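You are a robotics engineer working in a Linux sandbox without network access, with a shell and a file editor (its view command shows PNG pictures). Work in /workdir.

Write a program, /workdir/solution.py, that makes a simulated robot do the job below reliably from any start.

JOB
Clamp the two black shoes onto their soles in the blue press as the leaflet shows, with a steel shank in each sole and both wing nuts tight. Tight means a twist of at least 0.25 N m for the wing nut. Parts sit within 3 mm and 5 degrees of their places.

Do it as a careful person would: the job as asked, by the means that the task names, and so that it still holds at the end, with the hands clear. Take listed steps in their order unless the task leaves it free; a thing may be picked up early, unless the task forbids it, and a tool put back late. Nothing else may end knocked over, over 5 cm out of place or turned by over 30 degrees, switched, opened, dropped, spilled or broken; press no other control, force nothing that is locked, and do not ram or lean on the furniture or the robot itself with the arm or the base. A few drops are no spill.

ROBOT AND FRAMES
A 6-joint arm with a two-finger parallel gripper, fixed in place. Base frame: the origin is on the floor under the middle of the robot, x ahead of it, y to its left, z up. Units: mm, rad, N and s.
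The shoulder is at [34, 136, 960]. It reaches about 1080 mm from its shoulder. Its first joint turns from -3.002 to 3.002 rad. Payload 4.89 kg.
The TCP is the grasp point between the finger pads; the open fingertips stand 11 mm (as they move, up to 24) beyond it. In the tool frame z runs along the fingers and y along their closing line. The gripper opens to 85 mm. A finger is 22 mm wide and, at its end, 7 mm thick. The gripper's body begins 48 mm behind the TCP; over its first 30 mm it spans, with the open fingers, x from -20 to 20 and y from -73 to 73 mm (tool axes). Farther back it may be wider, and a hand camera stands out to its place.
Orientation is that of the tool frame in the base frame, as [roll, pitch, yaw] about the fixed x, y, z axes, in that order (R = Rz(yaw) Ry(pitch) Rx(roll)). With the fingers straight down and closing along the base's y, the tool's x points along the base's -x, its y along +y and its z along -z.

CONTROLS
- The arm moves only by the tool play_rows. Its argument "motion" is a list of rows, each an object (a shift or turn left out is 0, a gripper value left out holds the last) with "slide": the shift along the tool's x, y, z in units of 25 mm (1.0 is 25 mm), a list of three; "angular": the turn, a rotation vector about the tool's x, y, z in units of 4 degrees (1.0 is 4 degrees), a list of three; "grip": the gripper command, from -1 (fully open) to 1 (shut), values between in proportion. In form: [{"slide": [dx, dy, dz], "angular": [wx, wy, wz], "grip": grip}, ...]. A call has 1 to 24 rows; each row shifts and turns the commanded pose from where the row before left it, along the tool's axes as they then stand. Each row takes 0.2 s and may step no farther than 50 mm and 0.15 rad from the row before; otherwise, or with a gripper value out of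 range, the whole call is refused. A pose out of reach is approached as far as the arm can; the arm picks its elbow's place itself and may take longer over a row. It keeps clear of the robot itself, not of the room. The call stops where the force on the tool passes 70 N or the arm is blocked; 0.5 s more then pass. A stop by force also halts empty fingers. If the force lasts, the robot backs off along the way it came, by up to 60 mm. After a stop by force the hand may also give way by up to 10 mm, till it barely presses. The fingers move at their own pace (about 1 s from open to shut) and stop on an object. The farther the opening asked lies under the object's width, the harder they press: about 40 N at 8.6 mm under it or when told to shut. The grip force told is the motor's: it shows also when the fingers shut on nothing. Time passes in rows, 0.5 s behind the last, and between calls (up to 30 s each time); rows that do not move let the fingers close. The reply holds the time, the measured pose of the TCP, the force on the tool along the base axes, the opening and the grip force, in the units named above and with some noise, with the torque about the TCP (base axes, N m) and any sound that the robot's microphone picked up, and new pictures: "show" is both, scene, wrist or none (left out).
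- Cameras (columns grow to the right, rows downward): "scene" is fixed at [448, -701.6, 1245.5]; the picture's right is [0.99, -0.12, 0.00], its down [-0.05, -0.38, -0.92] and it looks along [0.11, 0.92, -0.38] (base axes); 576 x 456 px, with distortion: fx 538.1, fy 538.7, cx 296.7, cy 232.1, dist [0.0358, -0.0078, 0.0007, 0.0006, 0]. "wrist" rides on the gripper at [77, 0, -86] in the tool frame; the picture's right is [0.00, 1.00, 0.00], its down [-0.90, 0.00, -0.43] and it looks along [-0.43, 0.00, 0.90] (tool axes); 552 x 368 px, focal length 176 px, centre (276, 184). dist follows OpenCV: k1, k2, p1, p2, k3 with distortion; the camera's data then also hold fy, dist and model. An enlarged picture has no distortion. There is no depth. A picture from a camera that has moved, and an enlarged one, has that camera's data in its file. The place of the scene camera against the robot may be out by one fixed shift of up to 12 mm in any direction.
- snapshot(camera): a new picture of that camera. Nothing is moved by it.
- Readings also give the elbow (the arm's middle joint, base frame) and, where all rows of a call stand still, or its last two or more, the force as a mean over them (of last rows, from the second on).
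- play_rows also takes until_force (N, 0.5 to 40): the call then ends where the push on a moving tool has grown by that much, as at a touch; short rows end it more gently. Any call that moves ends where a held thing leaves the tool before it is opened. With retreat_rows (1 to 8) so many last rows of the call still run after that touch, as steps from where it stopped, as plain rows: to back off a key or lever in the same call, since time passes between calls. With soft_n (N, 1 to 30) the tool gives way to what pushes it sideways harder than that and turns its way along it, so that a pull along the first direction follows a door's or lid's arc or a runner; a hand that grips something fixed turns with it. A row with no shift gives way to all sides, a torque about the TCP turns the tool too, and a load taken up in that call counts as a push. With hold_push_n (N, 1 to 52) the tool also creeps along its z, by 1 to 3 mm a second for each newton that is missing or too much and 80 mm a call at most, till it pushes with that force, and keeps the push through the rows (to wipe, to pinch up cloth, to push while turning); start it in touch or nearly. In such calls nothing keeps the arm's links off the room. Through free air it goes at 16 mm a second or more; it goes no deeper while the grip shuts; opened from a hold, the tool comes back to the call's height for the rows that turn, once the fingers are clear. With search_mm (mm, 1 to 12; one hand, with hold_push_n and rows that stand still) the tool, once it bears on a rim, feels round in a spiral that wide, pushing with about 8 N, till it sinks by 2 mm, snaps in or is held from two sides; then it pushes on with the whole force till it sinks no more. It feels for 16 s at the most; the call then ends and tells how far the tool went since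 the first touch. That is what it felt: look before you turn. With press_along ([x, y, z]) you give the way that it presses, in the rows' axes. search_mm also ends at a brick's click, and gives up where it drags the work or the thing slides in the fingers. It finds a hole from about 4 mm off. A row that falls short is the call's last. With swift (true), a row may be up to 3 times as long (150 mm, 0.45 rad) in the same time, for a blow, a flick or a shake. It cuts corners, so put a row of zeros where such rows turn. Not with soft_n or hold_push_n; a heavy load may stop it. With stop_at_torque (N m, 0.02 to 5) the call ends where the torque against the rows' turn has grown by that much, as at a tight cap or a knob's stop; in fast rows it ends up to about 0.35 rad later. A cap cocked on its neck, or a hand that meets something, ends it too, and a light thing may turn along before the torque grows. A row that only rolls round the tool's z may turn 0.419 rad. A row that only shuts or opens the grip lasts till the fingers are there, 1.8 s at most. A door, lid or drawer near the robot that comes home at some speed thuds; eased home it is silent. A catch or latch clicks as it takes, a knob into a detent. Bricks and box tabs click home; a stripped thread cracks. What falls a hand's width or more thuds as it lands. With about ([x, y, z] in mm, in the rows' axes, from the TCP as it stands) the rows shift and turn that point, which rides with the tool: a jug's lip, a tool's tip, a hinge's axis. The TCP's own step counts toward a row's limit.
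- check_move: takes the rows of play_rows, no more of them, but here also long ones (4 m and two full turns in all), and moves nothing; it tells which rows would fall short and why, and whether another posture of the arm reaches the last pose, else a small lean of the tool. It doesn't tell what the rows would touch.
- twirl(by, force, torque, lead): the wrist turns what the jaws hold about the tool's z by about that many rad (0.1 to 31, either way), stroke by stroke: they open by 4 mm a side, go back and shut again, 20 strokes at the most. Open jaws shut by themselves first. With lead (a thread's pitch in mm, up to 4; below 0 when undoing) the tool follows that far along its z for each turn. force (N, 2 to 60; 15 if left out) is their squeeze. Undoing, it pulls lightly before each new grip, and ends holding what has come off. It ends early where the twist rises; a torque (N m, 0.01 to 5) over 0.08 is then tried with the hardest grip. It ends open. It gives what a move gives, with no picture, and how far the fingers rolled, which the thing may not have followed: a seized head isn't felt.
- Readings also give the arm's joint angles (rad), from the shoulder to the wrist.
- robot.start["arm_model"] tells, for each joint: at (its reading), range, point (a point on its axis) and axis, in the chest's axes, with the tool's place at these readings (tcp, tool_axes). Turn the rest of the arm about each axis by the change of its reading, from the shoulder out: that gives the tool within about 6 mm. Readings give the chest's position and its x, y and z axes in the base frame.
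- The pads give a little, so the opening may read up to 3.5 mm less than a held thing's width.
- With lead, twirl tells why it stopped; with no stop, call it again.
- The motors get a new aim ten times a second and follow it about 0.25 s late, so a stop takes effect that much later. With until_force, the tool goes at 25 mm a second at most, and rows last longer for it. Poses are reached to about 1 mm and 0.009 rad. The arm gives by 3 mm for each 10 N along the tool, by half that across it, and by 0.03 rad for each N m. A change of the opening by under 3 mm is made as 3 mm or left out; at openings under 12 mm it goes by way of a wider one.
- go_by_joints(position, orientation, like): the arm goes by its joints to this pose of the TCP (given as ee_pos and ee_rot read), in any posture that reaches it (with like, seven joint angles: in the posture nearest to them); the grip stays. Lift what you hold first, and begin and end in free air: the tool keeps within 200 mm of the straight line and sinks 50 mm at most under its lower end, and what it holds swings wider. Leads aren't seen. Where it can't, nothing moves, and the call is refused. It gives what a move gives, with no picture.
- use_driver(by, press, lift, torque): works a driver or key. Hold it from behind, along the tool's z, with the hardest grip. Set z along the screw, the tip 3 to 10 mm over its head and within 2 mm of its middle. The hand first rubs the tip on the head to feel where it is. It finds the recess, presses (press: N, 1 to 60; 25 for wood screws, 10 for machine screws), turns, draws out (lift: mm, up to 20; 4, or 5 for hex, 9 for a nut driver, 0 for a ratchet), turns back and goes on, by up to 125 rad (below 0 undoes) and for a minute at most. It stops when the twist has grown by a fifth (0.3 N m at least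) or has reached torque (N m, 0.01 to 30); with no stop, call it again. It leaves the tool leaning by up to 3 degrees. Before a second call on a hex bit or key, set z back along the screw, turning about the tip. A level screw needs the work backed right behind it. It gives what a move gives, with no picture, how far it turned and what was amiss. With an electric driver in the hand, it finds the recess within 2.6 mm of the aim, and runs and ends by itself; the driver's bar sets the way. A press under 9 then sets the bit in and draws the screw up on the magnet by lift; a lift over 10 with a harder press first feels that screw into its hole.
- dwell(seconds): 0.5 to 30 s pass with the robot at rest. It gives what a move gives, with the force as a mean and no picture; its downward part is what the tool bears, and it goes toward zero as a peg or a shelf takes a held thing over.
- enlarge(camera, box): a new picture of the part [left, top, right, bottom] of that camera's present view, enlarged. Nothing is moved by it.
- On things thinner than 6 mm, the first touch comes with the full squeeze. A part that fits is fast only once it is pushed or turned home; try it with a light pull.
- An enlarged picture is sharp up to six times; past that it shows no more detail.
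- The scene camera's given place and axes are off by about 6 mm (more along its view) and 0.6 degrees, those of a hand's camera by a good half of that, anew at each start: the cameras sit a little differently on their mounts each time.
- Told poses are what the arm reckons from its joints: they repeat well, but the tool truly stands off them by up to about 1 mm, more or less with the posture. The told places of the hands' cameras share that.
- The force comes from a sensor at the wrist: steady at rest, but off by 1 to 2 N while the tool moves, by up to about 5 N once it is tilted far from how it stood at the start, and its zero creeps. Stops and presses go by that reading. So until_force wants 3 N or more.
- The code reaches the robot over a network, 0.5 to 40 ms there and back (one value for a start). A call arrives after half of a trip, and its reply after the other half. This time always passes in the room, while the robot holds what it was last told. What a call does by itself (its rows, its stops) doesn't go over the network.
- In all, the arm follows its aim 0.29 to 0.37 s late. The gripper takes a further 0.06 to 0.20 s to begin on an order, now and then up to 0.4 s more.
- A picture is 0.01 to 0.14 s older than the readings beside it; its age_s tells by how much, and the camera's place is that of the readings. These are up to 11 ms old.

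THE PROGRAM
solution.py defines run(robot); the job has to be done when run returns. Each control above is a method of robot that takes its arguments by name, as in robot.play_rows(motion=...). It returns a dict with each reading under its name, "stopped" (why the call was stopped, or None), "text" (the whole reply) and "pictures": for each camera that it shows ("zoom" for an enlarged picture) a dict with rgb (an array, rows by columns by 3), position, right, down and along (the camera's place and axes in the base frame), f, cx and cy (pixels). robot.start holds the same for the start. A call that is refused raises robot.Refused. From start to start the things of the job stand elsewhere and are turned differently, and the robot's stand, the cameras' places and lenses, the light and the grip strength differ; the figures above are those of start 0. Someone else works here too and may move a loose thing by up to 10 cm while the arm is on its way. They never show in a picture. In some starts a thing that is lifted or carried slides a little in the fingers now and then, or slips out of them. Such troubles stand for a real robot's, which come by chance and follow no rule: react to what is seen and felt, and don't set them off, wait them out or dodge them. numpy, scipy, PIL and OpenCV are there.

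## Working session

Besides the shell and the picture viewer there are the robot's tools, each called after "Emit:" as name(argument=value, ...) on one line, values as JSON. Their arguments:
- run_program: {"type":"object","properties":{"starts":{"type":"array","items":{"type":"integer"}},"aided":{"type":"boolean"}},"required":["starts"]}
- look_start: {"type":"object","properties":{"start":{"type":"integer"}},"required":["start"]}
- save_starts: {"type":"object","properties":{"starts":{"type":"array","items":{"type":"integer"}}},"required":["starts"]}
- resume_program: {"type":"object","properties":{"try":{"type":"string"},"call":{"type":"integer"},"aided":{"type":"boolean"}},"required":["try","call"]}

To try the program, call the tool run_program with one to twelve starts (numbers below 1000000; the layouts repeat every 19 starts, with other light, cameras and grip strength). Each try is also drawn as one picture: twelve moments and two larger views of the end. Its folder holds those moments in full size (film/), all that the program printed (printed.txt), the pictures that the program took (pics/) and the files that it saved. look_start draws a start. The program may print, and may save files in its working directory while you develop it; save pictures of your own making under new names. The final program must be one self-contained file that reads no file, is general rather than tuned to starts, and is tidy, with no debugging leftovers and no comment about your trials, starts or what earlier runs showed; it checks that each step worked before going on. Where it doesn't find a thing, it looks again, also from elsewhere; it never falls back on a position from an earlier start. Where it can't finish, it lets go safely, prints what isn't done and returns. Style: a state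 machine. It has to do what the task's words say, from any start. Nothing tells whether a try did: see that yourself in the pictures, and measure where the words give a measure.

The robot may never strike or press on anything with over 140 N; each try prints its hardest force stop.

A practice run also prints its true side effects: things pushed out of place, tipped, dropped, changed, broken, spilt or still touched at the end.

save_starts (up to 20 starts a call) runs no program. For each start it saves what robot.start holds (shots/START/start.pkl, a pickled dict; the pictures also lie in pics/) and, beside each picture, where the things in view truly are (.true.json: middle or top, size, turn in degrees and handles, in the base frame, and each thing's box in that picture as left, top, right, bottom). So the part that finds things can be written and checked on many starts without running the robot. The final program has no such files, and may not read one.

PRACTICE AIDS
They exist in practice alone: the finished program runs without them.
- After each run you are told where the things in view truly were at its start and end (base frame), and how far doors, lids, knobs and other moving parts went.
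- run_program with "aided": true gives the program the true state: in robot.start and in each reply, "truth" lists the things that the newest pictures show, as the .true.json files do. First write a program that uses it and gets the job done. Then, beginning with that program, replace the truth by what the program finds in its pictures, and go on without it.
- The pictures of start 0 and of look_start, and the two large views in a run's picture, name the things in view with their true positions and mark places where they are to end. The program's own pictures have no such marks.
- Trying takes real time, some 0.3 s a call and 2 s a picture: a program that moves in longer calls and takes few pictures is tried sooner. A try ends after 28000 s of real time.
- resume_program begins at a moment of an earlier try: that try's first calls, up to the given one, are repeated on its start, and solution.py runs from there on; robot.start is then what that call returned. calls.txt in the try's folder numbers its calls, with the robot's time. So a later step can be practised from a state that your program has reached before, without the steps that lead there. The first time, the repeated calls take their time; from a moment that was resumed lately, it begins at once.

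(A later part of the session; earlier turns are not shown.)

```bash
cd /workdir && cat src/d_parts.py
```

```text
# ---------------------------------------------------------------- the things

BENCH_HEIGHT = 740.0
BENCH_FRONT, BENCH_BACK, BENCH_SIDE = -165.0, 335.0, 562.0
PLATE_TOP, PAD_TOP, COLLAR_TOP, STUD_TOP = 16.0, 22.1, 119.4, 154.0
STUD_X, STUD_Y, SOLE_Y = -19.8, 116.15, 50.0
SOLE_FLOOR, SOLE_RIM, GUIDE_HEIGHT = 6.0, 11.7, 11.0
RECESS = np.array([-30.2, 3.7, 3.0])
LAST_HOLE = np.array([-72.4, 2.0, 74.5])
SADDLE_PIN_X, SADDLE_BAR_Z = -69.0, 15.2
REST_TOP = 51.5
THREAD_PITCH = 1.5
UPRIGHT = turn(EX, 90)

# Colours as log(red / green) and log(green / blue), against the footprints on the press.
GUM, BRASS, RED = (0.33, 0.55), (0.22, 0.8), (0.81, 0.01)
DARK_WOOD, PALE_WOOD, GREY = (0.25, 0.34), (0.1, 0.23), (-0.03, -0.08)

# The left sole and shoe; the right ones are their mirror images.
SOLE_OUTLINE = np.array([
    [113.2, 16.5], [108.0, 24.2], [92.0, 30.8], [75.9, 35.8], [56.0, 39.8], [39.0, 41.8],
    [25.1, 40.5], [9.0, 37.8], [-10.0, 33.2], [-30.0, 31.7], [-61.8, 29.1], [-81.1, 29.9],
    [-93.8, 27.7], [-102.1, 24.8], [-109.4, 18.7], [-112.7, 11.1], [-112.7, -11.2],
    [-109.4, -18.7], [-102.0, -24.8], [-93.9, -27.6], [-82.1, -29.8], [-66.0, -29.4],
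    [-30.0, -25.6], [-17.0, -25.1], [-8.0, -26.7], [10.2, -33.6], [26.1, -39.3], [39.1, -42.7],
    [56.0, -42.9], [74.0, -41.5], [92.9, -37.7], [102.1, -35.0], [111.2, -29.2], [113.2, -24.7]])
GUIDE_PINS = np.array([[-110.0, 22.5], [-110.0, -22.5], [102.5, 30.5], [105.5, -36.5]])
# x, right side, left side, height and roundness of each cross-section.
SHOE_SECTIONS = np.array([
    [-108.9, -9.7, 12.4, 29.4, 1.14], [-102.6, -19.2, 21.1, 57.7, 1.29],
    [-96.5, -20.5, 23.7, 74.3, 1.15], [-83.1, -24.3, 27.1, 76.7, 1.12],
    [-55.6, -22.9, 26.2, 75.3, 1.04], [-26.0, -20.4, 29.2, 75.2, 1.07],
    [-9.0, -21.0, 30.0, 70.0, 1.04], [10.8, -29.5, 35.3, 55.6, 0.96],
    [25.2, -34.6, 37.4, 45.6, 0.83], [39.0, -37.5, 38.4, 37.8, 0.67],
    [69.8, -38.2, 33.4, 30.5, 0.68], [91.5, -34.2, 26.5, 27.2, 0.72],
    [102.6, -28.7, 21.6, 22.6, 0.63], [110.1, -22.1, 11.5, 17.8, 0.66]])
SHOE_TOPLINE = np.array([
    [-105.0, -5.2, 43.7], [-97.5, -13.2, 51.7], [-80.6, -17.0, 47.6], [-57.7, -18.2, 43.4],
    [-23.7, -15.5, 41.3], [-11.8, -15.6, 41.7], [8.5, -21.2, 39.1], [23.3, -20.1, 41.0],
    [29.9, -13.9, 41.2], [31.5, -0.7, 41.1], [30.1, 15.5, 41.2], [23.1, 23.5, 40.9],
    [7.2, 27.6, 39.0], [-10.6, 24.9, 41.8], [-29.0, 24.6, 41.2], [-56.0, 21.1, 44.4],
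    [-83.2, 19.2, 52.1], [-98.4, 14.9, 53.0], [-105.8, 7.0, 40.3]])


def sided(outline, side):
    """The outline of a left thing for side 1, its mirror image for side -1."""
    mirrored = np.array(outline, float)[::side]
    mirrored[:, 1] *= side
    return mirrored


def press_shape():
    shape = Shape(4).box(-123.6, 123.6, -135.9, 135.9, 0, PLATE_TOP - 0.8)
    shape.box(-122, 122, -101.9, 101.9, PLATE_TOP, PAD_TOP - 0.4)
    for side in (1, -1):
        shape.ring(sided(SOLE_OUTLINE + [0, SOLE_Y], side), PAD_TOP, wall=0)
        for x, y in sided(GUIDE_PINS + [0, SOLE_Y], side):
            shape.fill(circle(4.3, x, y, 6), PAD_TOP - 2, PAD_TOP + GUIDE_HEIGHT)
        for x in (-108.4, 108.4):
            shape.ring(circle(5.2, x, side * 121, 12), PLATE_TOP + 1.5, wall=0)
        for radius, z0, z1 in ((8.7, PLATE_TOP, 26.2), (4.9, 26.2, STUD_TOP - 1), (10.5, 109.4, COLLAR_TOP)):
            shape.prism(circle(radius, STUD_X, side * STUD_Y, 16), z0, z1)
    return shape


def sole_shape(side):
    outline = sided(SOLE_OUTLINE, side)
    shape = Shape(3).ring(outline, SOLE_RIM).ring(outline, 0, -EZ)
    shape.ring(sided(rectangle(-38.9, 38.9, -7.2, 7.2) + RECESS[:2], side), SOLE_FLOOR + 0.5, wall=0)
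    for half in (outline[outline[:, 0] < 0], outline[outline[:, 0] > -12]):
        shape.fill(half[ConvexHull(half).vertices], 0, SOLE_FLOOR)
    return shape.painted(np.c_[0.85 * outline, np.full(len(outline), SOLE_FLOOR)], GUM)


def shoe_shape(side):
    angles = np.linspace(0, np.pi, 13)
    across, up = np.cos(angles), np.abs(np.sin(angles))
    arches = [sided(np.c_[np.full(13, x),
                          (left + right + (left - right) * np.sign(across) * np.abs(across) ** power) / 2,
                          height * up ** power], side)
              for x, right, left, height, power in SHOE_SECTIONS]
    shape = Shape(4).loft(np.array(arches))
    shape.spacing = 2.5
    topline = sided(SHOE_TOPLINE, side)
    for a, b in zip(topline, np.roll(topline, -1, axis=0)):
        face = unit(np.cross(b - a, EZ)) + 2 * EZ
        shape.edge(a, b, face, face)
    shape.ring(circle(4.7, LAST_HOLE[0], side * LAST_HOLE[1]), LAST_HOLE[2], wall=0)
    return shape.painted(np.linspace([-90, 0, 50], [100, 0, 15], 20), GREY, PALE_WOOD)


def shank_shape():
    corner = np.array([[38.1, 2.2], [36.9, 5.1], [34.0, 6.3]])
    half = np.r_[corner, (corner * [-1, 1])[::-1]]
    shape = Shape(2).prism(np.r_[half, -half], 0, 2.2)
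    return shape.painted(np.linspace([-34, -3, 2], [34, 3, 2], 20), GREY)


def saddle_shape():
    shape = Shape(3).box(-83.8, 83.8, -11.9, 11.9, SADDLE_BAR_Z, 31)
    shape.prism(np.array([[67.7, -28], [83.8, -30.8], [83.8, SADDLE_BAR_Z], [67.7, SADDLE_BAR_Z]]),
                -11.9, 11.9, UPRIGHT)
    shape.prism(circle(3.3, SADDLE_PIN_X, 0, 8), -1, SADDLE_BAR_Z)
    skin = np.r_[np.linspace([-78, 0, 23], [76, 0, 23], 16), np.linspace([76, 0, 10], [76, 0, -22], 8)]
    return shape.painted(skin, DARK_WOOD)


def beam_shape():
    shape = Shape(3).box(-131.1, 131.1, -14, 14, -9, 9)
    for x, z in itertools.product((-STUD_Y, STUD_Y), (-9, 9)):
        shape.ring(circle(5.8, x), z, np.sign(z) * EZ, wall=0)
    return shape.painted(np.linspace([-105, -8, 0], [105, 8, 0], 20), RED)


def washer_shape():
    shape = Shape(1.5).prism(circle(14, corners=32), 0, 2).ring(circle(5.4), 2, wall=0)
    return shape.painted(np.c_[circle(10), np.full(24, 2)], GREY)


def nut_shape():
    shape = Shape(1.5).prism(circle(10.3), 0, 11.2).ring(circle(5.2), 11.2, wall=0)
    shape.ring(circle(5.2), 0, -EZ, wall=0)
    wing = np.array([[9.7, 2.7], [18.8, 5.5], [22.6, 18.5], [21.2, 21.6], [13.3, 21.9], [9.1, 11.5]])
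    for yaw in (0, 180):
        shape.prism(wing, -1.85, 1.85, turn(EZ, yaw) @ UPRIGHT)
    return shape.painted(np.c_[circle(7.8), np.full(24, 10)], BRASS)


def board_shape():
    shape = Shape(4).box(-110, 110, -28, 28, 0, 6)
    shape.prism(circle(3.9, 83.2, 0, 8), 6, 15).prism(circle(3.9, 18, 0, 8), 6, 24)
    return shape.painted(np.c_[circle(1) * [100, 24], np.full(24, 6)], GREY)


def rest_shape():
    shape = Shape(4).box(-86, 86, -20, 20, 0, 5)
    shape.box(-58, -46, -16.3, 16.3, 5, REST_TOP).box(34, 46, -16.3, 16.3, 5, REST_TOP)
    return shape.painted(np.c_[circle(1) * [80, 16], np.full(24, 5)], PALE_WOOD)


def room_shape():
    """The walls, the leaflet on its stand, and the fixture on the right of the work place."""
    shape = Shape(500).box(BENCH_BACK, 900, -2000, 900, -700, 1500).box(-2000, 900, BENCH_SIDE, 900, -700, 1500)
    shape.spacing = 15
    shape.prism(np.array([[131, 0], [325, 0], [262, 270], [250, 270]]), -213, 213, UPRIGHT)
    return shape.box(-125, 110, -900, -563, 0, 10).box(-95, 110, -900, -580, 10, 105)


@functools.cache
def fingers_shape(opening):
    tip, inner = fingertip(opening), opening / 2
    knuckle = 62 + 12 * opening / FULL_OPENING
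    shape = Shape(5)
    across = turn(EZ, 90) @ UPRIGHT
    for pose in (across, turn(EZ, 180) @ across):
        shape.prism(np.array([[0, 0], [0, -38], [14, -38], [13, -24], [7.3, 0]]) + [inner, tip], -11, 11, pose)
        shape.prism(np.array([[2, -38], [2, -52], [32, -58], [32, -47], [14, -35]]) + [inner, tip], -14, 14, pose)
        shape.prism(np.array([[inner + 2, tip - 39], [min(inner, 7), -85], [knuckle, -92], [knuckle, -58],
                              [inner + 31, tip - 47]]), -19.5, 19.5, pose)
    return shape.box(-20, 20, -14, 14, -75, -53).prism(circle(37.5, corners=12), -100, -70)


def palm_shape():
    shape = Shape(12).prism(circle(42, corners=12), -140, -70).prism(circle(45, corners=12), -290, -140)
    return shape.box(-64, -40, -25, 25, -140, -80).box(40, 102, -22, 22, -128, -88)


def finger_edges():
    """The outlines of the open finger pads as the hand's camera sees them, in the tool frame."""
    shape = Shape(1)
    for side in (1, -1):
        for a, b in (([-10.4, 42.6, -12], [-10.4, 42.6, 8]), ([-8, 42.6, 10.65], [7, 42.6, 10.65]),
                     ([9, 44, 10.65], [9, 48.5, 10.65])):
            shape.edge(*sided([a, b], side), EZ, EZ)
    return shape.edges


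PRESS, ROOM, PALM = press_shape(), room_shape(), palm_shape()
WRIST = Shape(20).prism(circle(50, corners=8), -50, 50)
```

```bash
cd /workdir && cat src/e_vision.py src/f_bench.py
```

```text
# ---------------------------------------------------------------- seeing

OPPONENT = np.array([[0.33, 0.33, 0.33], [0.7, -0.7, 0.0], [0.35, 0.35, -0.7]], np.float32)


def sample(image, pixels, smooth=cv2.INTER_LINEAR):
    """The image's values at an array of pixel positions; zero outside."""
    pixels = np.asarray(pixels, np.float32)
    grid = np.clip(pixels.reshape(-1, pixels.shape[-2], 2), -99, 9999)
    return cv2.remap(image, grid, None, smooth).reshape(pixels.shape[:-1] + image.shape[2:])


def edge_field(rgb, blur):
    """The squared colour gradient, as a vector at twice the gradient's angle."""
    colour = cv2.GaussianBlur(rgb @ OPPONENT.T, (0, 0), blur)
    gx = cv2.Scharr(colour, -1, 1, 0, scale=1 / 32)
    gy = cv2.Scharr(colour, -1, 0, 1, scale=1 / 32)
    return np.dstack([(gx * gx - gy * gy).sum(axis=2), (2 * gx * gy).sum(axis=2)])


def faint_level(rgb):
    """The squared gradient at which an edge counts half."""
    return (1.2 + 0.018 * cv2.GaussianBlur(rgb.mean(axis=2), (0, 0), 3)) ** 2


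def tint_of(levels):
    return levels[..., :2] - levels[..., 1:]


def doubled(normals):
    x, y = normals[..., 0], normals[..., 1]
    return np.stack([x * x - y * y, 2 * x * y], axis=-1)


def told_pose(picture):
    pose = shift(*picture["position"])
    axes = np.c_[picture["right"], picture["down"], picture["along"]]
    pose[:3, :3] = Rotation.from_matrix(axes).as_matrix()
    return pose


class View:
    """A picture with its camera's pose, and the things that may hide others in it."""

    def __init__(self, picture, pose, white=(0.0, 0.0), blockers=()):
        self.rgb = np.asarray(picture["rgb"], np.float32)
        self.size = np.array(self.rgb.shape[1::-1])
        self.focal = picture["f"]
        self.centre = np.array([picture["cx"], picture["cy"]]) - 0.5
        self.pose, self.white, self.blockers = pose, np.array(white), blockers
        self.levels = np.log(cv2.GaussianBlur(self.rgb, (0, 0), 0.8) + 6)
        self.likeness, self.plan, self.hits = map(functools.cache, (self.likeness, self.plan, self.hits))
        self.field = edge_field(self.rgb, 0.6)
        self.faint = faint_level(self.rgb)

    @property
    def eye(self):
        return self.pose[:3, 3]

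    def likeness(self, tints, grown=1):
        """For each pixel, from 0 to 1, how well it fits one of the colours, with sheen and glare."""
        best = np.full(self.faint.shape, 0.0 if tints else 1.0, np.float32)
        sheens = [0.72 * np.array(tint) for tint in tints if max(tint) > 0.5]
        for tint in [*tints, *sheens]:
            red, green = self.white + tint
            expected = np.minimum(self.levels[..., 2:] + np.float32([red + green, green, 0]), np.log(259))
            error = tint_of(self.levels - expected) / ([0.04, 0.06] + 0.1 * np.abs(tint))
            best = np.maximum(best, np.exp(-0.5 * np.sum(error ** 2, axis=2)), dtype=np.float32)
        return cv2.dilate(np.minimum(1.5 * best, 1), np.ones((grown, grown)))

    def plan(self, cell):
        """The part of the bench that lies well in view."""
        corners = self.on_level(rectangle(0, self.size[0], 0, self.size[1]), 0)[:, :2]
        low = np.max([corners.min(axis=0), self.eye[:2] - [360, 230], [BENCH_FRONT - 10, -680]], axis=0)
        high = np.min([corners.max(axis=0), self.eye[:2] + [360, 230], [BENCH_BACK, BENCH_SIDE]], axis=0)
        return Plan(self, low, np.maximum(high, low + 50), cell)

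    def hits(self, kind):
        """Rough scores and poses for things of that kind."""
        plan, likeness = self.plan(kind.cell), self.likeness(kind.shape.tints)
        return [(score * (0.4 + 0.6 * sample(likeness, self.project(apply(pose, kind.shape.skin))).mean()), pose)
                for posture in kind.postures for score, pose in plan.candidates(kind.shape, posture, kind.period)[:20]]

    def colour_match(self, shape, pose, others):
        """How well each point of the thing's skin that shows has its colours."""
        skin = apply(pose, shape.skin)
        return sample(self.likeness(shape.tints), self.project(skin))[self.shows(skin, others)]

    def pixels(self, local):
        return local[..., :2] / np.maximum(local[..., 2:], 1) * self.focal + self.centre

    def project(self, points):
        return self.pixels(apply(inv(self.pose), points))

    def on_level(self, pixels, z):
        rays = np.c_[(pixels - self.centre) / self.focal, np.ones(len(pixels))] @ self.pose[:3, :3].T
        return self.eye + rays * (z - self.eye[2]) / np.minimum(rays[:, 2:], -0.2)

    def shows(self, points, others=()):
        pixels = self.project(points)
        shown = np.all((pixels > 3) & (pixels < self.size - 4), axis=1)
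        rays = unit(points - self.eye)
        for shape, pose in [*self.blockers, *others]:
            back, toward = inv(pose), apply(pose, shape.ball[0]) - self.eye
            near = shown & (toward @ toward - (rays @ toward) ** 2 < shape.ball[1] ** 2)
            if near.any():
                shown[near] = ~shape.hides(apply(back, self.eye), apply(back, points[near]), -0.3)
        return shown

    def edges_of(self, shape, pose, others=()):
        edges, outline = shape.seen_from(apply(inv(pose), self.eye))
        shown = self.shows(apply(pose, edges[:, 0]), others)
        return edges[shown], outline[shown]

    def trace(self, edges, in_camera):
        """Where the edges lie in the picture, and their normals there."""
        pixels = self.pixels(apply(in_camera, edges[:, 0]))
        tangents = unit(self.pixels(apply(in_camera, edges[:, 0] + edges[:, 1])) - pixels)
        return pixels, tangents[:, ::-1] * [1, -1]

    def crossings(self, pixels, normals, reach, tints=()):
        """Offsets along the normals at which the picture has edges, their strengths, and
        from 0 to 1 how credible each is as an edge of a thing of these colours."""
        steps = np.arange(-np.ceil(reach) - 1, np.ceil(reach) + 1.1, 0.5)
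        spots = pixels[:, None] + steps[:, None] * normals[:, None]
        power = np.maximum(np.einsum("nkj,nj->nk", sample(self.field, spots, cv2.INTER_CUBIC), doubled(normals)), 0)
        before, here, after = power[:, :-2], power[:, 1:-1], power[:, 2:]
        offsets = steps[1:-1] + 0.25 * np.clip((after - before) / (2 * here - before - after + 1e-6), -1, 1)
        peaks = here * (here > before) * (here >= after) / np.maximum(sample(self.faint, pixels), 1)[:, None]
        credit = peaks / (1 + peaks) * (0.3 + 0.7 * sample(self.likeness(tints, 5), spots[:, 1:-1]))
        best = np.argsort(-peaks * credit, axis=1)[:, :4]
        return [np.take_along_axis(values, best, 1) for values in (offsets, np.sqrt(peaks), credit)]


def match_edges(sights, place, spread, reach, start=None, tints=()):
    """Finds the parameters at which model edges lie on the pictures' edges.

    sights is a list of (view, edges); place(parameters) gives the model's pose in each view's
    camera; spread is the expected size of each parameter, and reach how far (mm) to look.
    Returns the parameters and, for each view, how well each edge point is borne out."""
    spread = np.asarray(spread, float)
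    free = np.flatnonzero(spread)
    values = np.zeros(len(spread)) if start is None else np.array(start, float)
    support = []
    for share in (1, 0.7, 0.5, 0.3, 0.15, 0, 0):
        poses = place(values)
        varied = [place(values + 1e-3 * spread * (np.arange(len(spread)) == k)) for k in free]
        blocks = []
        for index, (view, edges) in enumerate(sights):
            pixels, normals = view.trace(edges, poses[index])
            scale = view.focal / max(np.linalg.norm(apply(poses[index], edges[:, 0].mean(axis=0))), 1)
            width = max(0.8, 0.25 * scale, min(0.5 * reach * scale * share, 20))
            slopes = [np.sum((view.pixels(apply(v[index], edges[:, 0])) - pixels) * normals, axis=1)
                      for v in varied]
            offsets, strengths, credit = view.crossings(pixels, normals, 2.5 * width, tints)
            blocks.append((1e3 * np.array(slopes).T / width, offsets / width, strengths, credit))
        slopes, offsets, strengths, credit = map(np.concatenate, zip(*blocks))
        appeal = credit * np.sqrt(strengths)
        step = np.zeros(len(free))
        for _ in range(4):
            weights = appeal * np.exp(-0.5 * (offsets - (slopes @ step)[:, None]) ** 2)
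            weights /= weights.sum(axis=1, keepdims=True) + 0.3
            weights *= min(1.0, 40.0 * len(sights) / len(weights))
            normal = (slopes.T * weights.sum(axis=1)) @ slopes + 0.25 * np.eye(len(free))
            pull = slopes.T @ (weights * offsets).sum(axis=1) - 0.25 * values[free] / spread[free]
            step = np.linalg.solve(normal, pull)
        values[free] += step * spread[free]
        near = np.exp(-0.25 * (offsets - (slopes @ step)[:, None]) ** 2)
        borne = (near * credit).max(axis=1)
        support = np.split(borne, np.cumsum([len(edges) for _, edges in sights])[:-1])
    return values, support


def spread_of(xy, z, tilt, yaw):
    return np.r_[xy, xy, z, np.radians([tilt, tilt, yaw])]


def align(shape, pose, views, spread, reach, others=(), frame=None, start=None):
    """Refines a pose in the views. Returns it with a score from 0 to 1.

    The spread holds along and about the axes of the frame: by default the bench's, at the thing."""
    frame = shift(*pose[:3, 3]) if frame is None else frame
    in_frame = inv(frame) @ pose
    delta, score = np.zeros(6) if start is None else start, 0.0

    def moved(values):
        return frame @ shift(*values[:3]) @ spin(values[3:]) @ in_frame

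    for distance in (reach, min(reach, 1.0)):
        sights = [(view, *view.edges_of(shape, moved(delta), others)) for view in views]
        sights = [sight for sight in sights if len(sight[1]) >= 12]
        if not sights:
            return pose, 0.0
        cameras = [inv(view.pose) for view, _, _ in sights]
        delta, support = match_edges([sight[:2] for sight in sights], lambda values: cameras @ moved(values),
                                     spread, distance, delta, shape.tints)
        weights = np.where(np.concatenate([outline for _, _, outline in sights]), 1.0, 0.5)
        score = np.concatenate(support) @ weights / (weights.sum() + 3)
    return moved(delta), score


class Plan:
    """A view redrawn as if taken straight down, for finding things anywhere in it.

    For each of a set of edge directions it holds how strong such an edge is near each cell."""

    DIRECTIONS, TILE = 12, 40

    def __init__(self, view, low, high, cell):
        self.view, self.cell, self.low = view, cell, np.array(low, float)
        xs, ys = (np.arange(a, b, cell / 2) for a, b in zip(low, high))
        points = np.dstack([*np.meshgrid(xs, ys), np.zeros((len(ys), len(xs)))])
        pixels = view.project(points)
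        rgb = sample(cv2.GaussianBlur(view.rgb, (0, 0), 0.2 * cell * view.focal / view.eye[2]), pixels)
        inside = np.all((pixels > 1) & (pixels < view.size - 2), axis=2).astype(np.uint8)
        field = edge_field(rgb, 0.6) * cv2.erode(inside, np.ones((5, 5)))[..., None]
        power = np.linalg.norm(field, axis=2) + 1e-6
        strength = power / (power + 2 * faint_level(rgb) + 0.5 * cv2.blur(power, (13, 13)))
        maps = []
        for angle in np.arange(self.DIRECTIONS) * 2 * np.pi / self.DIRECTIONS:
            agreement = np.maximum(field @ np.float32([np.cos(angle), np.sin(angle)]) / power, 0) ** 4
            near = cv2.GaussianBlur(cv2.dilate(strength * agreement, np.ones((3, 3))), (0, 0), 0.9)
            maps.append((255 * near[::2, ::2]).astype(np.uint8))
        self.border = int(260 / cell)
        maps = np.pad(maps, ((0, 0), *[(self.border, self.border + self.TILE)] * 2))
        self.windows = np.lib.stride_tricks.sliding_window_view(maps, (self.TILE, self.TILE), (1, 2))
        self.tiles = [(x, y) for y in range(0, len(ys) // 2, self.TILE) for x in range(0, len(xs) // 2, self.TILE)
                      if inside[2 * y:2 * (y + self.TILE), 2 * x:2 * (x + self.TILE)].mean() > 0.1]

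    def candidates(self, shape, posture, period):
        """Scores and poses at which the shape, lying in that posture, may be."""
        edges = shape.edges @ posture[:3, :3].T
        edges[:, 0] += posture[:3, 3]
        order = np.random.default_rng(0).permutation(len(edges))
        edges, creased = edges[order], shape.creased[order]
        radius = np.linalg.norm(edges[:, 0, :2], axis=1).max()
        yaws = np.arange(0, max(period, 1), np.degrees(1.8 * self.cell / radius))
        turns = Rotation.from_euler("z", yaws[:, None], degrees=True).as_matrix()
        eye = self.view.eye
        shrink = 1 - np.median(edges[creased, 0, 2]) / eye[2]
        found = []
        for tile in self.tiles:
            middle = self.low + (np.array(tile) + self.TILE // 2) * self.cell
            origin = np.r_[eye[:2] + (middle - eye[:2]) * shrink, 0]
            eyes = (eye - origin) @ turns
            facing = [eyes @ edges[:, k].T > np.sum(edges[:, k] * edges[:, 0], axis=1) for k in (2, 3)]
            shown = (facing[0] != facing[1]) | (facing[0] & creased)
            picked = np.argsort(~shown, axis=1, kind="stable")[:, :min(96, shown.sum(axis=1).min())]
            ends = [(edges[picked, 0] + k * edges[picked, 1]) @ turns.transpose(0, 2, 1) + origin - eye
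                    for k in (0, 1)]
            start, end = (eye[:2] - rays[..., :2] * eye[2] / rays[..., 2:] for rays in ends)
            angles = np.arctan2(*(end - start).transpose(2, 0, 1)) * -1
            direction = np.round(angles * self.DIRECTIONS / np.pi).astype(int) % self.DIRECTIONS
            cells = np.round((start - self.low) / self.cell).astype(int) + self.border - self.TILE // 2
            cells = np.clip(cells, 0, np.array(self.windows.shape[2:0:-1]) - 1)
            scores = self.windows[direction, cells[..., 1], cells[..., 0]].sum(axis=1, dtype=np.uint16)
            best = scores.max(axis=0)
            peaks = np.argwhere(best == cv2.dilate(best, np.ones((5, 5))))
            for y, x in peaks[np.argsort(best[tuple(peaks.T)])[-4:]]:
                place = origin[:2] + (np.array([x, y]) - self.TILE // 2) * self.cell * shrink
                found.append((best[y, x] / 255 / picked.shape[1],
                              flat(*place, 0, yaws[scores[:, y, x].argmax()]) @ posture))
        return sorted(found, key=lambda hit: -hit[0])


def find_press(view, low, high):
    """The press's pose on a bench top near the level 0, and its score."""
    hits = Plan(view, low, high, 4).candidates(PRESS, np.eye(4), 360)
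    fits = [align(PRESS, pose, [view], spread_of(10, 10, 0.01, 4), 10) for _, pose in hits[:5]]
    return max(fits, key=lambda fit: fit[1], default=(None, 0.0))


def calibrate(pictures, tools, mount, press):
    """Fits the camera's pose on the tool and the press's pose to pictures of the press and
    the open fingers, taken at these tool poses. Returns both and the worst picture's score."""
    count = len(pictures)
    views = [View(picture, tool @ mount) for picture, tool in zip(pictures, tools)]
    sights = [(view, view.edges_of(PRESS, press)[0]) for view in views]
    sights += [(view, finger_edges()) for view in views]
    spread = np.r_[spread_of(4, 4, 0.4, 0.4), spread_of(10, 10, 0, 2), [0.3] * 3 * count]

    def place(values):
        camera = nudged(mount, values[:6])
        slack = values[12:].reshape(count, 3)
        return [inv(shift(*off) @ tool @ camera) @ nudged(press, values[6:12])
                for off, tool in zip(slack, tools)] + [inv(camera)] * count

    values = None
    for used, reach in ((count, 16), (count, 4), (2 * count, 5), (2 * count, 1)):
        values, support = match_edges(sights[:used], place, spread, reach, values)
    return nudged(mount, values[:6]), nudged(press, values[6:12]), min(np.mean(s) for s in support)


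# ---------------------------------------------------------------- what lies on the bench

SEEN = 0.5


def best_fit(fits):
    return max(fits, key=lambda fit: fit[1], default=(None, 0.0))


class Kind:
    """A kind of loose thing and the postures in which it can lie.

    It looks the same after a turn by period about its z; cell is the size of its details, and
    wobble how many degrees it may lean out of a posture."""

    def __init__(self, name, shape, postures=(np.eye(4),), period=360, cell=4.0, wobble=1.0):
        self.name, self.shape = name, shape
        self.postures, self.period, self.cell, self.wobble = postures, period, cell, wobble

    def fit(self, pose, views, others, reach, wobble=0.3):
        """The pose refined in the nearest views, and a score for its edges and colours."""
        views = [view for view in views if view.shows(apply(pose, self.shape.skin)).mean() > 0.3]
        views = sorted(views, key=lambda view: np.linalg.norm(view.eye - pose[:3, 3]))[:3]
        yaw = np.degrees(reach / self.shape.ball[1]) if self.period else 0
        pose, score = align(self.shape, pose, views, spread_of(reach, reach, wobble, yaw), reach, others)
        matches = [view.colour_match(self.shape, pose, others) for view in views]
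        in_sight = max(map(len, matches), default=0) / len(self.shape.skin)
        if in_sight == 0:
            return pose, 0.0
        return pose, score * min(1.0, 0.4 + 1.2 * in_sight) * min(1.0, 0.55 + 0.5 * np.concatenate(matches).mean())

    def polish(self, pose, views, others):
        """The best fit from several heights and leans around a pose."""
        starts = [shift(z=z) @ pose for z in (0, -5, 5)] + [pose @ turn(EZ, 180)] * (self.period == 360)
        pose, score = best_fit(self.fit(start, views, others, 4) for start in starts)
        leans = [0 * EX, *(sign * pose[:3, axis] for sign in (1, -1) for axis in range(3) if abs(pose[2, axis]) < 0.7)]
        leaning, leaning_score = best_fit(
            self.fit(nudged(pose, np.r_[0, 0, 0, np.radians(1.3 * self.wobble) * lean]), views, others, 3, self.wobble)
            for lean in (leans if self.wobble > 3 else leans[:1]))
        return (leaning, leaning_score) if leaning_score > score + 0.012 else (pose, score)

    def search(self, views, others):
        """The likeliest pose anywhere in the views, and its score."""
        def taken(pose):
            skin = apply(pose, self.shape.skin)
            return any(np.mean(shape.distance(apply(inv(at), skin)) < (5 if shape is self.shape else -4)) > 0.4
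                       for shape, at in others)

        tried = []
        for _, pose in sorted((hit for view in views for hit in view.hits(self)), key=lambda hit: -hit[0]):
            if len(tried) < 10 and not any(self.offset(pose, other) < 4 for other in tried) and not taken(pose):
                tried.append(pose)
        fits = [self.fit(pose, views, others, 6) for pose in tried]
        fits = sorted((fit for fit in fits if not taken(fit[0])), key=lambda fit: -fit[1])
        return best_fit(self.polish(pose, views, others) for pose, score in fits[:2] if score > 0.3)

    def offset(self, a, b):
        return np.linalg.norm(apply(a, self.shape.skin) - apply(b, self.shape.skin), axis=1).mean()


BEAM = Kind("beam", beam_shape(), [shift(z=9)], 180)
SHOES = {side: Kind("shoe", shoe_shape(side)) for side in (1, -1)}
SOLES = {side: Kind("sole", sole_shape(side)) for side in (1, -1)}
BOARD, REST = Kind("board", board_shape()), Kind("rest", rest_shape(), cell=2.5)
SHANK = Kind("shank", shank_shape(), [shift(z=2), shift(z=18)], 180, 2.5)
WASHER = Kind("washer", washer_shape(), [shift(z=2), shift(z=18)], 0, 2.5)
NUT = Kind("wing nut", nut_shape(), [shift(z=2)], 180, 1.5, 6.0)
SADDLE = Kind("saddle", saddle_shape(),
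              [shift(z=13) @ turn(EX, 90), shift(z=13) @ turn(EX, -90), shift(z=37),
               shift(z=18) @ turn(EY, -10.7), shift(z=31) @ turn(EX, 180)], 360, 2.5, 6.0)
ON_BENCH = [BEAM, *SHOES.values(), *SOLES.values(), BOARD, BOARD, SHANK, SHANK, WASHER, WASHER,
            NUT, NUT, SADDLE, SADDLE, REST, REST]
```

```bash
cd /workdir && cat src/g_plan.py src/h_worker.py; cat /tmp/e.py; cat tools/hook.py tools/mk.sh tools/sv.py
```

```text
# ---------------------------------------------------------------- planning

class Grasp:
    """A tool pose in a thing's frame, at which the fingers end at the given tip."""

    def __init__(self, cost, width, spare, tip, yaw=0.0, pitch=0.0, posture=np.eye(4)):
        self.cost, self.width, self.opening = cost + abs(pitch) / 8, width, round(width + 2 * spare)
        corner = shift(z=11 * abs(np.sin(np.radians(pitch))))
        self.pose = inv(posture) @ corner @ hand(*tip, yaw, pitch) @ shift(z=-fingertip(width))


def grasps_for(thing):
    """The ways to take a thing, the best first."""
    name, ends, grasps = thing.kind.name, (0, 180), []
    if name == "sole":
        for x, yaw, pitch in itertools.product((-60, -68, -78), ends, (0, 12, 24)):
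            grasps.append(Grasp(-x / 10, 58.5, 7, (x, 0, 2.0), yaw, pitch))
    elif name == "shoe":
        for x, yaw, pitch in itertools.product((-56, -64, -72), ends, (0, 12, 24)):
            grasps.append(Grasp(-x / 10, 49, 8, (x, 0, 15), yaw, pitch))
    elif name == "shank":
        for x, yaw, z in itertools.product((-25, -29, -10), ends, (-1.0, 0.6)):
            grasps.append(Grasp(abs(x + 25) / 10 + z, 12.6, 6, (x, 0, z), posture=turn(EZ, yaw)))
    elif name == "beam":
        for x, yaw, pitch in itertools.product((-18, -30), ends, (0, 15)):
            grasps.append(Grasp(-x / 10, 28, 6, (x, 0, -6), 0, pitch, turn(EZ, yaw)))
    elif name == "washer":
        for yaw, z in itertools.product(range(0, 360, 30), (-2.5, 0.6)):
            grasps.append(Grasp(z, 27, 6, (0, 0, z), yaw))
    elif name == "wing nut":
        for yaw, pitch, z in itertools.product(ends, (0, 15, -15, 30, -30), (2, 6.5)):
            grasps.append(Grasp(z, 20.6, 5, (0, 0, z), yaw, pitch))
            grasps.append(Grasp(z + 8, 45, 5, (0, 0, z + 6), yaw + 90, pitch))
    elif name == "saddle":
        for x, yaw, pitch in itertools.product((20, 35, 0, -20, -45, 50), ends, (0, 15, -15, 30, -30, 40, -40)):
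            grasps.append(Grasp(abs(x - 20) / 15, 23.8, 6, (x, 0, SADDLE_BAR_Z - 2), yaw, pitch))
            for roll in (90, -90):
                posture = turn(EX, roll)
                tip = apply(posture, [x, 0, 23.1]) - 8 * EZ
                grasps.append(Grasp(abs(x - 15) / 15, 15.8, 6, tip, yaw, pitch, posture))
        for roll, yaw in itertools.product((45, -45, 55, -55), (90, -90)):
            posture = turn(EX, roll)
            grasps.append(Grasp(4 + abs(roll) / 20, 16.1, 5, apply(posture, [75.75, 0, -14]) - 5 * EZ, yaw, 0, posture))
    return sorted(grasps, key=lambda grasp: grasp.cost)


class Thing:
    """A loose thing, its pose when last seen, and the step of the job that has used it."""

    def __init__(self, kind):
        self.kind, self.shape = kind, kind.shape
        self.pose = self.step = None


class Planner:
    """Knows where things are, and finds grasps and ways that keep clear of them."""

    def __init__(self, arm):
        self.arm = arm
        self.things = [Thing(kind) for kind in ON_BENCH]

    def obstacles(self, *but):
        return [(PRESS, np.eye(4)), (ROOM, np.eye(4)),
                *((thing.shape, thing.pose) for thing in self.things if thing.pose is not None and thing not in but)]

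    def hand_cost(self, tool, grasp, obstacles):
        """How awkward it is to bring the hand to this pose and work the fingers there."""
        lean = 180 - tilt_of(tool)
        shut, opened = fingers_shape(round(grasp.width)), fingers_shape(grasp.opening)
        if lean > 60 or apply(tool, shut.points)[:, 2].min() < 0 or apply(tool, PALM.points)[:, 2].min() < 8:
            return np.inf
        reach = self.arm.reach(tool)
        if reach is None or self.arm.reach(tool @ shift(z=-STAND_OFF)) is None:
            return np.inf
        room = min(clearance([(shut, tool), (opened, tool)], obstacles, 3) + 3,
                   clearance(reach[1], obstacles, 18) / 3)
        for back in (4, 25, 50):
            if room > 1:
                room = clearance([(opened, tool @ shift(z=-back))], obstacles, room)
        return (6 - room) ** 2 + lean / 15 + abs(reach[0]) / 2 if room > 1 else np.inf

    def transfers(self, thing, pose, goals):
        """Costs, grasps and goals with which the thing can go from the pose to one of the goals."""
        obstacles, best = self.obstacles(thing), (np.inf, None, None)
        for grasp in grasps_for(thing):
            usable = [goal for goal in goals if tilt_of(goal @ grasp.pose) > 120]
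            if grasp.cost >= best[0] or not usable:
                continue
            taking = grasp.cost + self.hand_cost(pose @ grasp.pose, grasp, obstacles)
            for goal in usable:
                if taking < best[0]:
                    cost = taking + self.hand_cost(goal @ grasp.pose, grasp, obstacles)
                    best = min(best, (cost, grasp, goal), key=lambda option: option[0])
        return best

    def way(self, goal, cargo, obstacles):
        """Poses that lead low and clear to the goal with the cargo, as shapes in the tool frame."""
        start = self.arm.aim

        def room(pose, enough):
            return clearance([(PALM, pose), *((shape, pose @ at) for shape, at in cargo)], obstacles, enough)

        def clear(stations):
            poses = list(subdivide(start, stations, 12, 0.1))
            for pose in poses[len(poses) // 2:] + poses[:len(poses) // 2]:
                needed = min(12, *(gap - 1 + max(0, apart(pose, end)[0] - 60) / 4 for end, gap in gaps))
                if room(pose, needed) < needed:
                    return False
            last = self.arm.angles[-1]
            for pose in poses[::3] + [goal]:
                reach = self.arm.reach(pose)
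                if reach is None or abs(reach[0] - last) > 1.5 or clearance(reach[1][1:], obstacles, 3) < 3:
                    return False
                last = reach[0]
            return True

        gaps = [(end, room(end, 13)) for end in (start, goal)]
        lifts = sorted(itertools.product((0, 25, 50, 80, 120, 160, 210), repeat=2), key=lambda pair: np.hypot(*pair))
        for unwind, (rise, fall) in itertools.product((False, True), lifts):
            stations = [shift(z=rise) @ start, shift(z=fall) @ goal, goal]
            if unwind:
                x, y, z = (stations[0][:3, 3] + stations[1][:3, 3]) / 2
                stations.insert(1, hand(min(x, 40), np.clip(y, -420, 420), z))
            if clear(stations):
                return stations
        raise Retry("no clear way")


STAND_OFF = 70.0


# ---------------------------------------------------------------- handling

class Worker:
    """Looks at things, takes them and sets them down."""

    def __init__(self, robot):
        self.robot, self.arm = robot, Arm(robot)
        self.planner = Planner(self.arm)
        self.things = self.planner.things
        self.lens = robot.start["pictures"]["wrist"]
        self.mount = inv(self.arm.pose) @ told_pose(self.lens)
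        self.white = (0.0, 0.0)
        self.held = self.in_hand = self.grasp = None

    # ---- looking

    def picture(self, box):
        self.arm.rest()
        return self.robot.enlarge(camera="wrist", box=[int(edge) for edge in box])["pictures"]["zoom"]

    def look(self, *items, margin=15.0, box=None):
        """A view that frames the items, each a shape and a pose."""
        if box is None:
            size = np.array(self.lens["rgb"].shape[1::-1])
            points = np.concatenate([apply(inv(self.arm.pose @ self.mount) @ pose, shape.points) for shape, pose in items])
            scale = self.lens["f"] / np.maximum(points[:, 2:], 20)
            low = np.clip(((points[:, :2] - margin) * scale).min(axis=0) + size / 2, 0, size)
            high = np.clip(((points[:, :2] + margin) * scale).max(axis=0) + size / 2, 0, size)
            extent = size * max(0.25, *((high - low) / size))
            corner = np.clip((low + high - extent) / 2, 0, size - extent)
            box = [*corner, *(corner + extent)]
        picture = self.picture(box)
        return View(picture, self.arm.pose @ self.mount, self.white, [(self.fingers(), self.arm.pose)])

    def fingers(self):
        return fingers_shape(round(self.arm.opening))

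    def find_bench(self):
        """Finds the press, makes it the origin, and calibrates the hand's camera on it."""
        arm = self.arm
        arm.move_frame(shift(z=BENCH_HEIGHT))
        views = [View(picture, inv(arm.frame) @ told_pose(picture)) for picture in self.robot.start["pictures"].values()]
        press, score = best_fit(find_press(view, (-300, -700), (1100, 1100)) for view in views)
        arm.move_frame(flat(*press[:2, 3], 0, yaw_of(press)))
        arm.move(shift(z=max(0, 320 - arm.aim[2, 3])) @ arm.aim, opening=FULL_OPENING)
        pictures, tools = [], []
        for pose in (hand(-10, 0, 300), hand(-10, 0, 300, -90), hand(-10, 0, 300, 90), hand(0, 0, 200)):
            arm.move(hand(-10, 0, 300), pose)
            pictures.append(self.picture([110, 30, 442, 251]))
            tools.append(arm.pose)
        press, score = find_press(View(pictures[0], tools[0] @ self.mount), (-200, -200), (200, 200))
        self.mount, press, score = calibrate(pictures, tools, self.mount, press)
        view = View(pictures[0], inv(press) @ tools[0] @ self.mount)
        footprints = np.linspace([[-90, y, PAD_TOP] for y in (SOLE_Y, -SOLE_Y)], [[30, y, PAD_TOP] for y in (SOLE_Y, -SOLE_Y)], 20)
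        self.white = np.median(tint_of(sample(view.levels, view.project(footprints))), axis=(0, 1))
        arm.move_frame(press)

    def survey(self):
        """Looks over the whole bench and finds all things."""
        views = []
        for y in (-450, -300, -150, 0, 150, 300, 450):
            self.travel(hand(45, y, 275), FULL_OPENING)
            views.append(self.look(box=[96, 0, 456, 240]))
        for thing in self.things:
            pose, score = thing.kind.search(views, self.planner.obstacles(thing))
            thing.pose = pose if score > SEEN else None

    def measure(self, thing, views, rough=False):
        others = self.planner.obstacles(thing)
        if rough:
            pose, score = thing.kind.polish(thing.pose, views, others)
        else:
            pose, score = thing.kind.fit(thing.pose, views, others, 2, thing.kind.wobble / 4)
        if score < SEEN:
            thing.pose = None
            raise Retry(f"the {thing.kind.name} is not where it was")
        thing.pose = pose

    def measure_held(self, view):
        tool, thing = self.arm.pose, self.held
        spread = np.r_[2, 0.5, 2, np.radians([1, 4, 1])]
        pose, score = align(thing.shape, tool @ self.in_hand, [view], spread, 3, self.planner.obstacles(thing), tool)
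        self.in_hand = inv(tool) @ pose
        return score

    # ---- moving

    def travel(self, goal, opening=None):
        cargo = [(self.fingers(), np.eye(4))]
        if opening is not None:
            cargo.append((fingers_shape(round(opening)), np.eye(4)))
        if self.held:
            cargo.append((self.held.shape, self.in_hand))
        stations = self.planner.way(goal, cargo, self.planner.obstacles(self.held))
        self.move(*stations, opening=opening, step=25 if self.held else 45)

    def move(self, *poses, **options):
        stopped = self.arm.move(*poses, **options)
        if stopped:
            raise Retry(f"the arm stopped: {stopped}")

    def take(self, thing, grasp):
        arm, views = self.arm, []
        self.travel(thing.pose @ grasp.pose @ shift(z=-STAND_OFF), FULL_OPENING)
        views.append(self.look((thing.shape, thing.pose)))
        self.measure(thing, views, rough=True)
        arm.grip(grasp.opening)
        self.move(thing.pose @ grasp.pose @ shift(z=-25), step=15)
        views.append(self.look((thing.shape, thing.pose)))
        self.measure(thing, views)
        self.move(thing.pose @ grasp.pose @ shift(z=-22), thing.pose @ grasp.pose, step=5, until_force=8)
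        views.append(self.look((thing.shape, thing.pose)))
        self.measure(thing, views)
        self.in_hand = inv(arm.pose) @ thing.pose
        self.in_hand = shift(y=-(self.in_hand @ grasp.pose @ shift(z=fingertip(grasp.width)))[1, 3]) @ self.in_hand
        arm.grip(0)
        self.held, self.grasp = thing, grasp
        if not -10 < arm.opening - grasp.width < 4:
            raise Retry(f"the fingers missed the {thing.kind.name}")
        self.move(shift(z=30) @ arm.aim, step=8)
        thing.pose = None
        self.measure_held(self.look((thing.shape, arm.pose @ self.in_hand)))

    def set_down(self, goal, entry, drop=0.0):
        arm, thing = self.arm, self.held
        self.travel(shift(z=entry + 15) @ goal @ inv(self.in_hand))
        self.measure_held(self.look((thing.shape, arm.pose @ self.in_hand)))
        self.move(shift(z=entry + 3) @ goal @ inv(self.in_hand), step=5)
        self.measure_held(self.look((thing.shape, arm.pose @ self.in_hand)))
        arm.move(shift(z=entry + 1) @ goal @ inv(self.in_hand), shift(z=drop or -3) @ goal @ inv(self.in_hand), step=2, until_force=4)
        self.measure_held(self.look((thing.shape, arm.pose @ self.in_hand)))

    def let_go(self):
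        arm, thing = self.arm, self.held
        thing.pose = arm.pose @ self.in_hand
        arm.grip(self.grasp.opening)
        self.held = None
        self.move(arm.aim @ shift(z=-25), step=8)
        self.move(arm.aim @ shift(z=25 - STAND_OFF), step=20)
SEEN=.3
def run(robot):
    w=Worker(robot);w.find_bench();w.survey()
    def do(kind,side,goals,entry,drop=0):
        th=max([t for t in w.things if t.kind is kind and not t.step],key=lambda t:side*t.pose[1,3])
        c,g,goal=w.planner.transfers(th,th.pose,goals);L('plan',c,p6(goal))
        w.take(th,g);w.set_down(goal,entry,drop);w.let_go();th.step=1
        w.arm.grip(85);th.pose=goal
        w.measure(th,[w.look((th.shape,th.pose))],rough=True);return th
    so={s:do(SOLES[s],s,[shift(0,s*SOLE_Y,PAD_TOP)],11) for s in (1,-1)}
    for s in (1,-1): do(SHANK,s,[so[s].pose@shift(*RECESS*[1,s,1])@turn(EZ,a) for a in (0,180)],8,4.5)
    sh={s:do(SHOES[s],s,[so[s].pose@shift(0,0,6)],7) for s in (1,-1)}
    for s in (1,-1):
        h=apply(sh[s].pose,LAST_HOLE*[1,s,1])
        do(SADDLE,s,[shift(*h)@shift(-SADDLE_PIN_X,0,-SADDLE_BAR_Z)],18)


# ---- development hooks
import pickle,time,os,traceback,sys
np.set_printoptions(precision=1,suppress=True,linewidth=200)
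_f=open('log.txt','w');_t0=time.process_time();_V=[];_F=[];_W=[None];_depth=[0];_truth=[None];_calls=[0]
def L(*a): print(f'{_calls[0]:3d}',*a,file=_f,flush=True)
def p6(T): return None if T is None else ' '.join(f'{x:.1f}' for x in np.r_[T[:3,3],Rotation.from_matrix(T[:3,:3]).as_euler('xyz',degrees=True)])
def tp6(T): return p6(T@turn(EY,180))
_KEY={'sole':'gum','shoe':'black','saddle':'press saddle'}
def terr(shape,T):
    k=[k for k in ON_BENCH if k.shape is shape]
    if not _truth[0] or not k or T is None: return ''
    k=k[0];F=_W[0].arm.frame;c=apply(T,shape.bounds.mean(0))
    tr=[(c-apply(inv(F),t['centre']),wrap(yaw_of(F@T)-t['yaw'],k.period or 1e-3),t['tilt']) for t in _truth[0] if _KEY.get(k.name,k.name) in t['name'] and 'tilt' in t]
    if not tr: return ''
    e=min(tr,key=lambda e:np.linalg.norm(e[0]));return f'| err {e[0]} {e[1]:.1f} tilt {e[2]}'
class Spy:
    def __init__(s,r): s.r=r;s.start=r.start;s.Refused=r.Refused
    def __getattr__(s,n):
        def call(**k):
            r=getattr(s.r,n)(**k);_calls[0]+=1
            if r.get('truth'): _truth[0]=r['truth']
            m=k.get('motion',[])
            if 'ee_pos' in r and _W[0] and (r['stopped'] or len(k)>1 or n!='play_rows' or (m and list(m[0])==['grip'])):
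                a=_W[0].arm;old=a.reading;a.reading=r
                L('  ',n[:4],{x:y for x,y in k.items() if x!='motion'} or '',tp6(a.pose),'w',r['width'],'ff',r['finger_force'],'F',a.force,'M',np.round(a.torque,2).tolist(),r['stopped'] or '',
                  *[l for l in r['text'].split('\n') if l.split(':')[0] not in s.start and not l.startswith(('mean force','stopped','joints allow'))])
                a.reading=old
            return r
        return call
def _wrap(c,n,after):
    f=getattr(c,n)
    def g(*a,**k):
        _depth[0]+=1
        try: r=f(*a,**k)
        finally: _depth[0]-=1
        if _depth[0]==0: after(n,r,*a,**k)
        return r
    setattr(c,n,g)
def _fit(n,r,shape,name,views):
    ids=[getattr(v,'id',-1) for v in views]
    if r[0] is not None: _F.append((name,[k.shape for k in ON_BENCH].index(shape) if name!='press' else -1,r[0],ids))
    L(f'  #{len(_F)-1}',n,name,'v',ids[-1:],p6(r[0]),f's={r[1]:.2f}',terr(shape,r[0]))
for _n in ('fit','polish'): _wrap(Kind,_n,lambda n,r,k,pose,views,*a,**kw:_fit(n,r,k.shape,k.name,views))
_wrap(Kind,'search',lambda n,r,k,views,*a,**kw:_fit(n,r,k.shape,k.name,views))
_look=Worker.look
def _l(w,*a,**k):
    v=_look(w,*a,**k);v.id=len(_V)
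    _V.append(dict(png=cv2.imencode('.png',v.rgb.astype(np.uint8))[1],f=v.focal,c=v.centre+.5,pose=v.pose,white=v.white,tool=w.arm.pose,w=w.arm.opening,things=[t.pose for t in w.things],truth=_truth[0],frame=w.arm.frame,mount=w.mount,call=_calls[0],in_hand=w.in_hand));return v
Worker.look=_l
_mh=Worker.measure_held
def _m(w,view,*a,**k):
    th=w.held;_depth[0]+=1
    try: r=_mh(w,view,*a,**k)
    finally: _depth[0]-=1
    _fit('held '+p6(w.in_hand@w.grasp.pose)+' |',(w.arm.pose@w.in_hand,r or 0),th.shape,th.kind.name,[view]);return r
Worker.measure_held=_m
_tk=Worker.take
def _t(w,thing,grasp,*a,**k):
    L('TAKE',thing.kind.name,p6(thing.pose),'tool',tp6(thing.pose@grasp.pose),'w',grasp.width,f'cpu {time.process_time()-_t0:.0f}');return _tk(w,thing,grasp,*a,**k)
Worker.take=_t
_wi=Worker.__init__
def _i(w,r): _wi(w,r);_W[0]=w
Worker.__init__=_i
_ri=Retry.__init__
def _r(s,*a): L('RETRY',*a);_ri(s,*a)
Retry.__init__=_r
_run=run
def run(robot):
    try: _run(Spy(robot))
    except Exception: L(traceback.format_exc());print(traceback.format_exc()[-100:])
    L(f'cpu {time.process_time()-_t0:.0f}')
    pickle.dump((_V,_F),open('views.pkl','wb'))
cd /workdir; cat src/*.py $1 tools/hook.py > solution.py; cd /tmp && python3 -c "exec(open('/workdir/solution.py').read())"
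# sv.py RUN cols width items..   item: N (fit number), vN (plain view), N:V (fit N drawn in view V), aV (all things in view V)
exec(open('/workdir/tools/dev.py').read())
V,F=load(sys.argv[1]);cols=int(sys.argv[2]);w=int(sys.argv[3]);ims=[]
for a in sys.argv[4:]:
    if a[0]=='v': vi=int(a[1:]);it=[]
    elif a[0]=='a': vi=int(a[1:]);it=[(k.shape,T) for k,T in zip(ON_BENCH,V[vi]['things']) if T is not None]
    else:
        n,si,T,ids=F[int(a.split(':')[0])];vi=int(a.split(':')[1]) if ':' in a else ids[-1];it=[(ON_BENCH[si].shape if si>=0 else PRESS,T)]
    im=overlay(mkview(V[vi]),it,w/552,crop=False);cv2.putText(im,a,(3,12),0,.45,(255,255,0));ims.append(im)
show(ims,cols)
```

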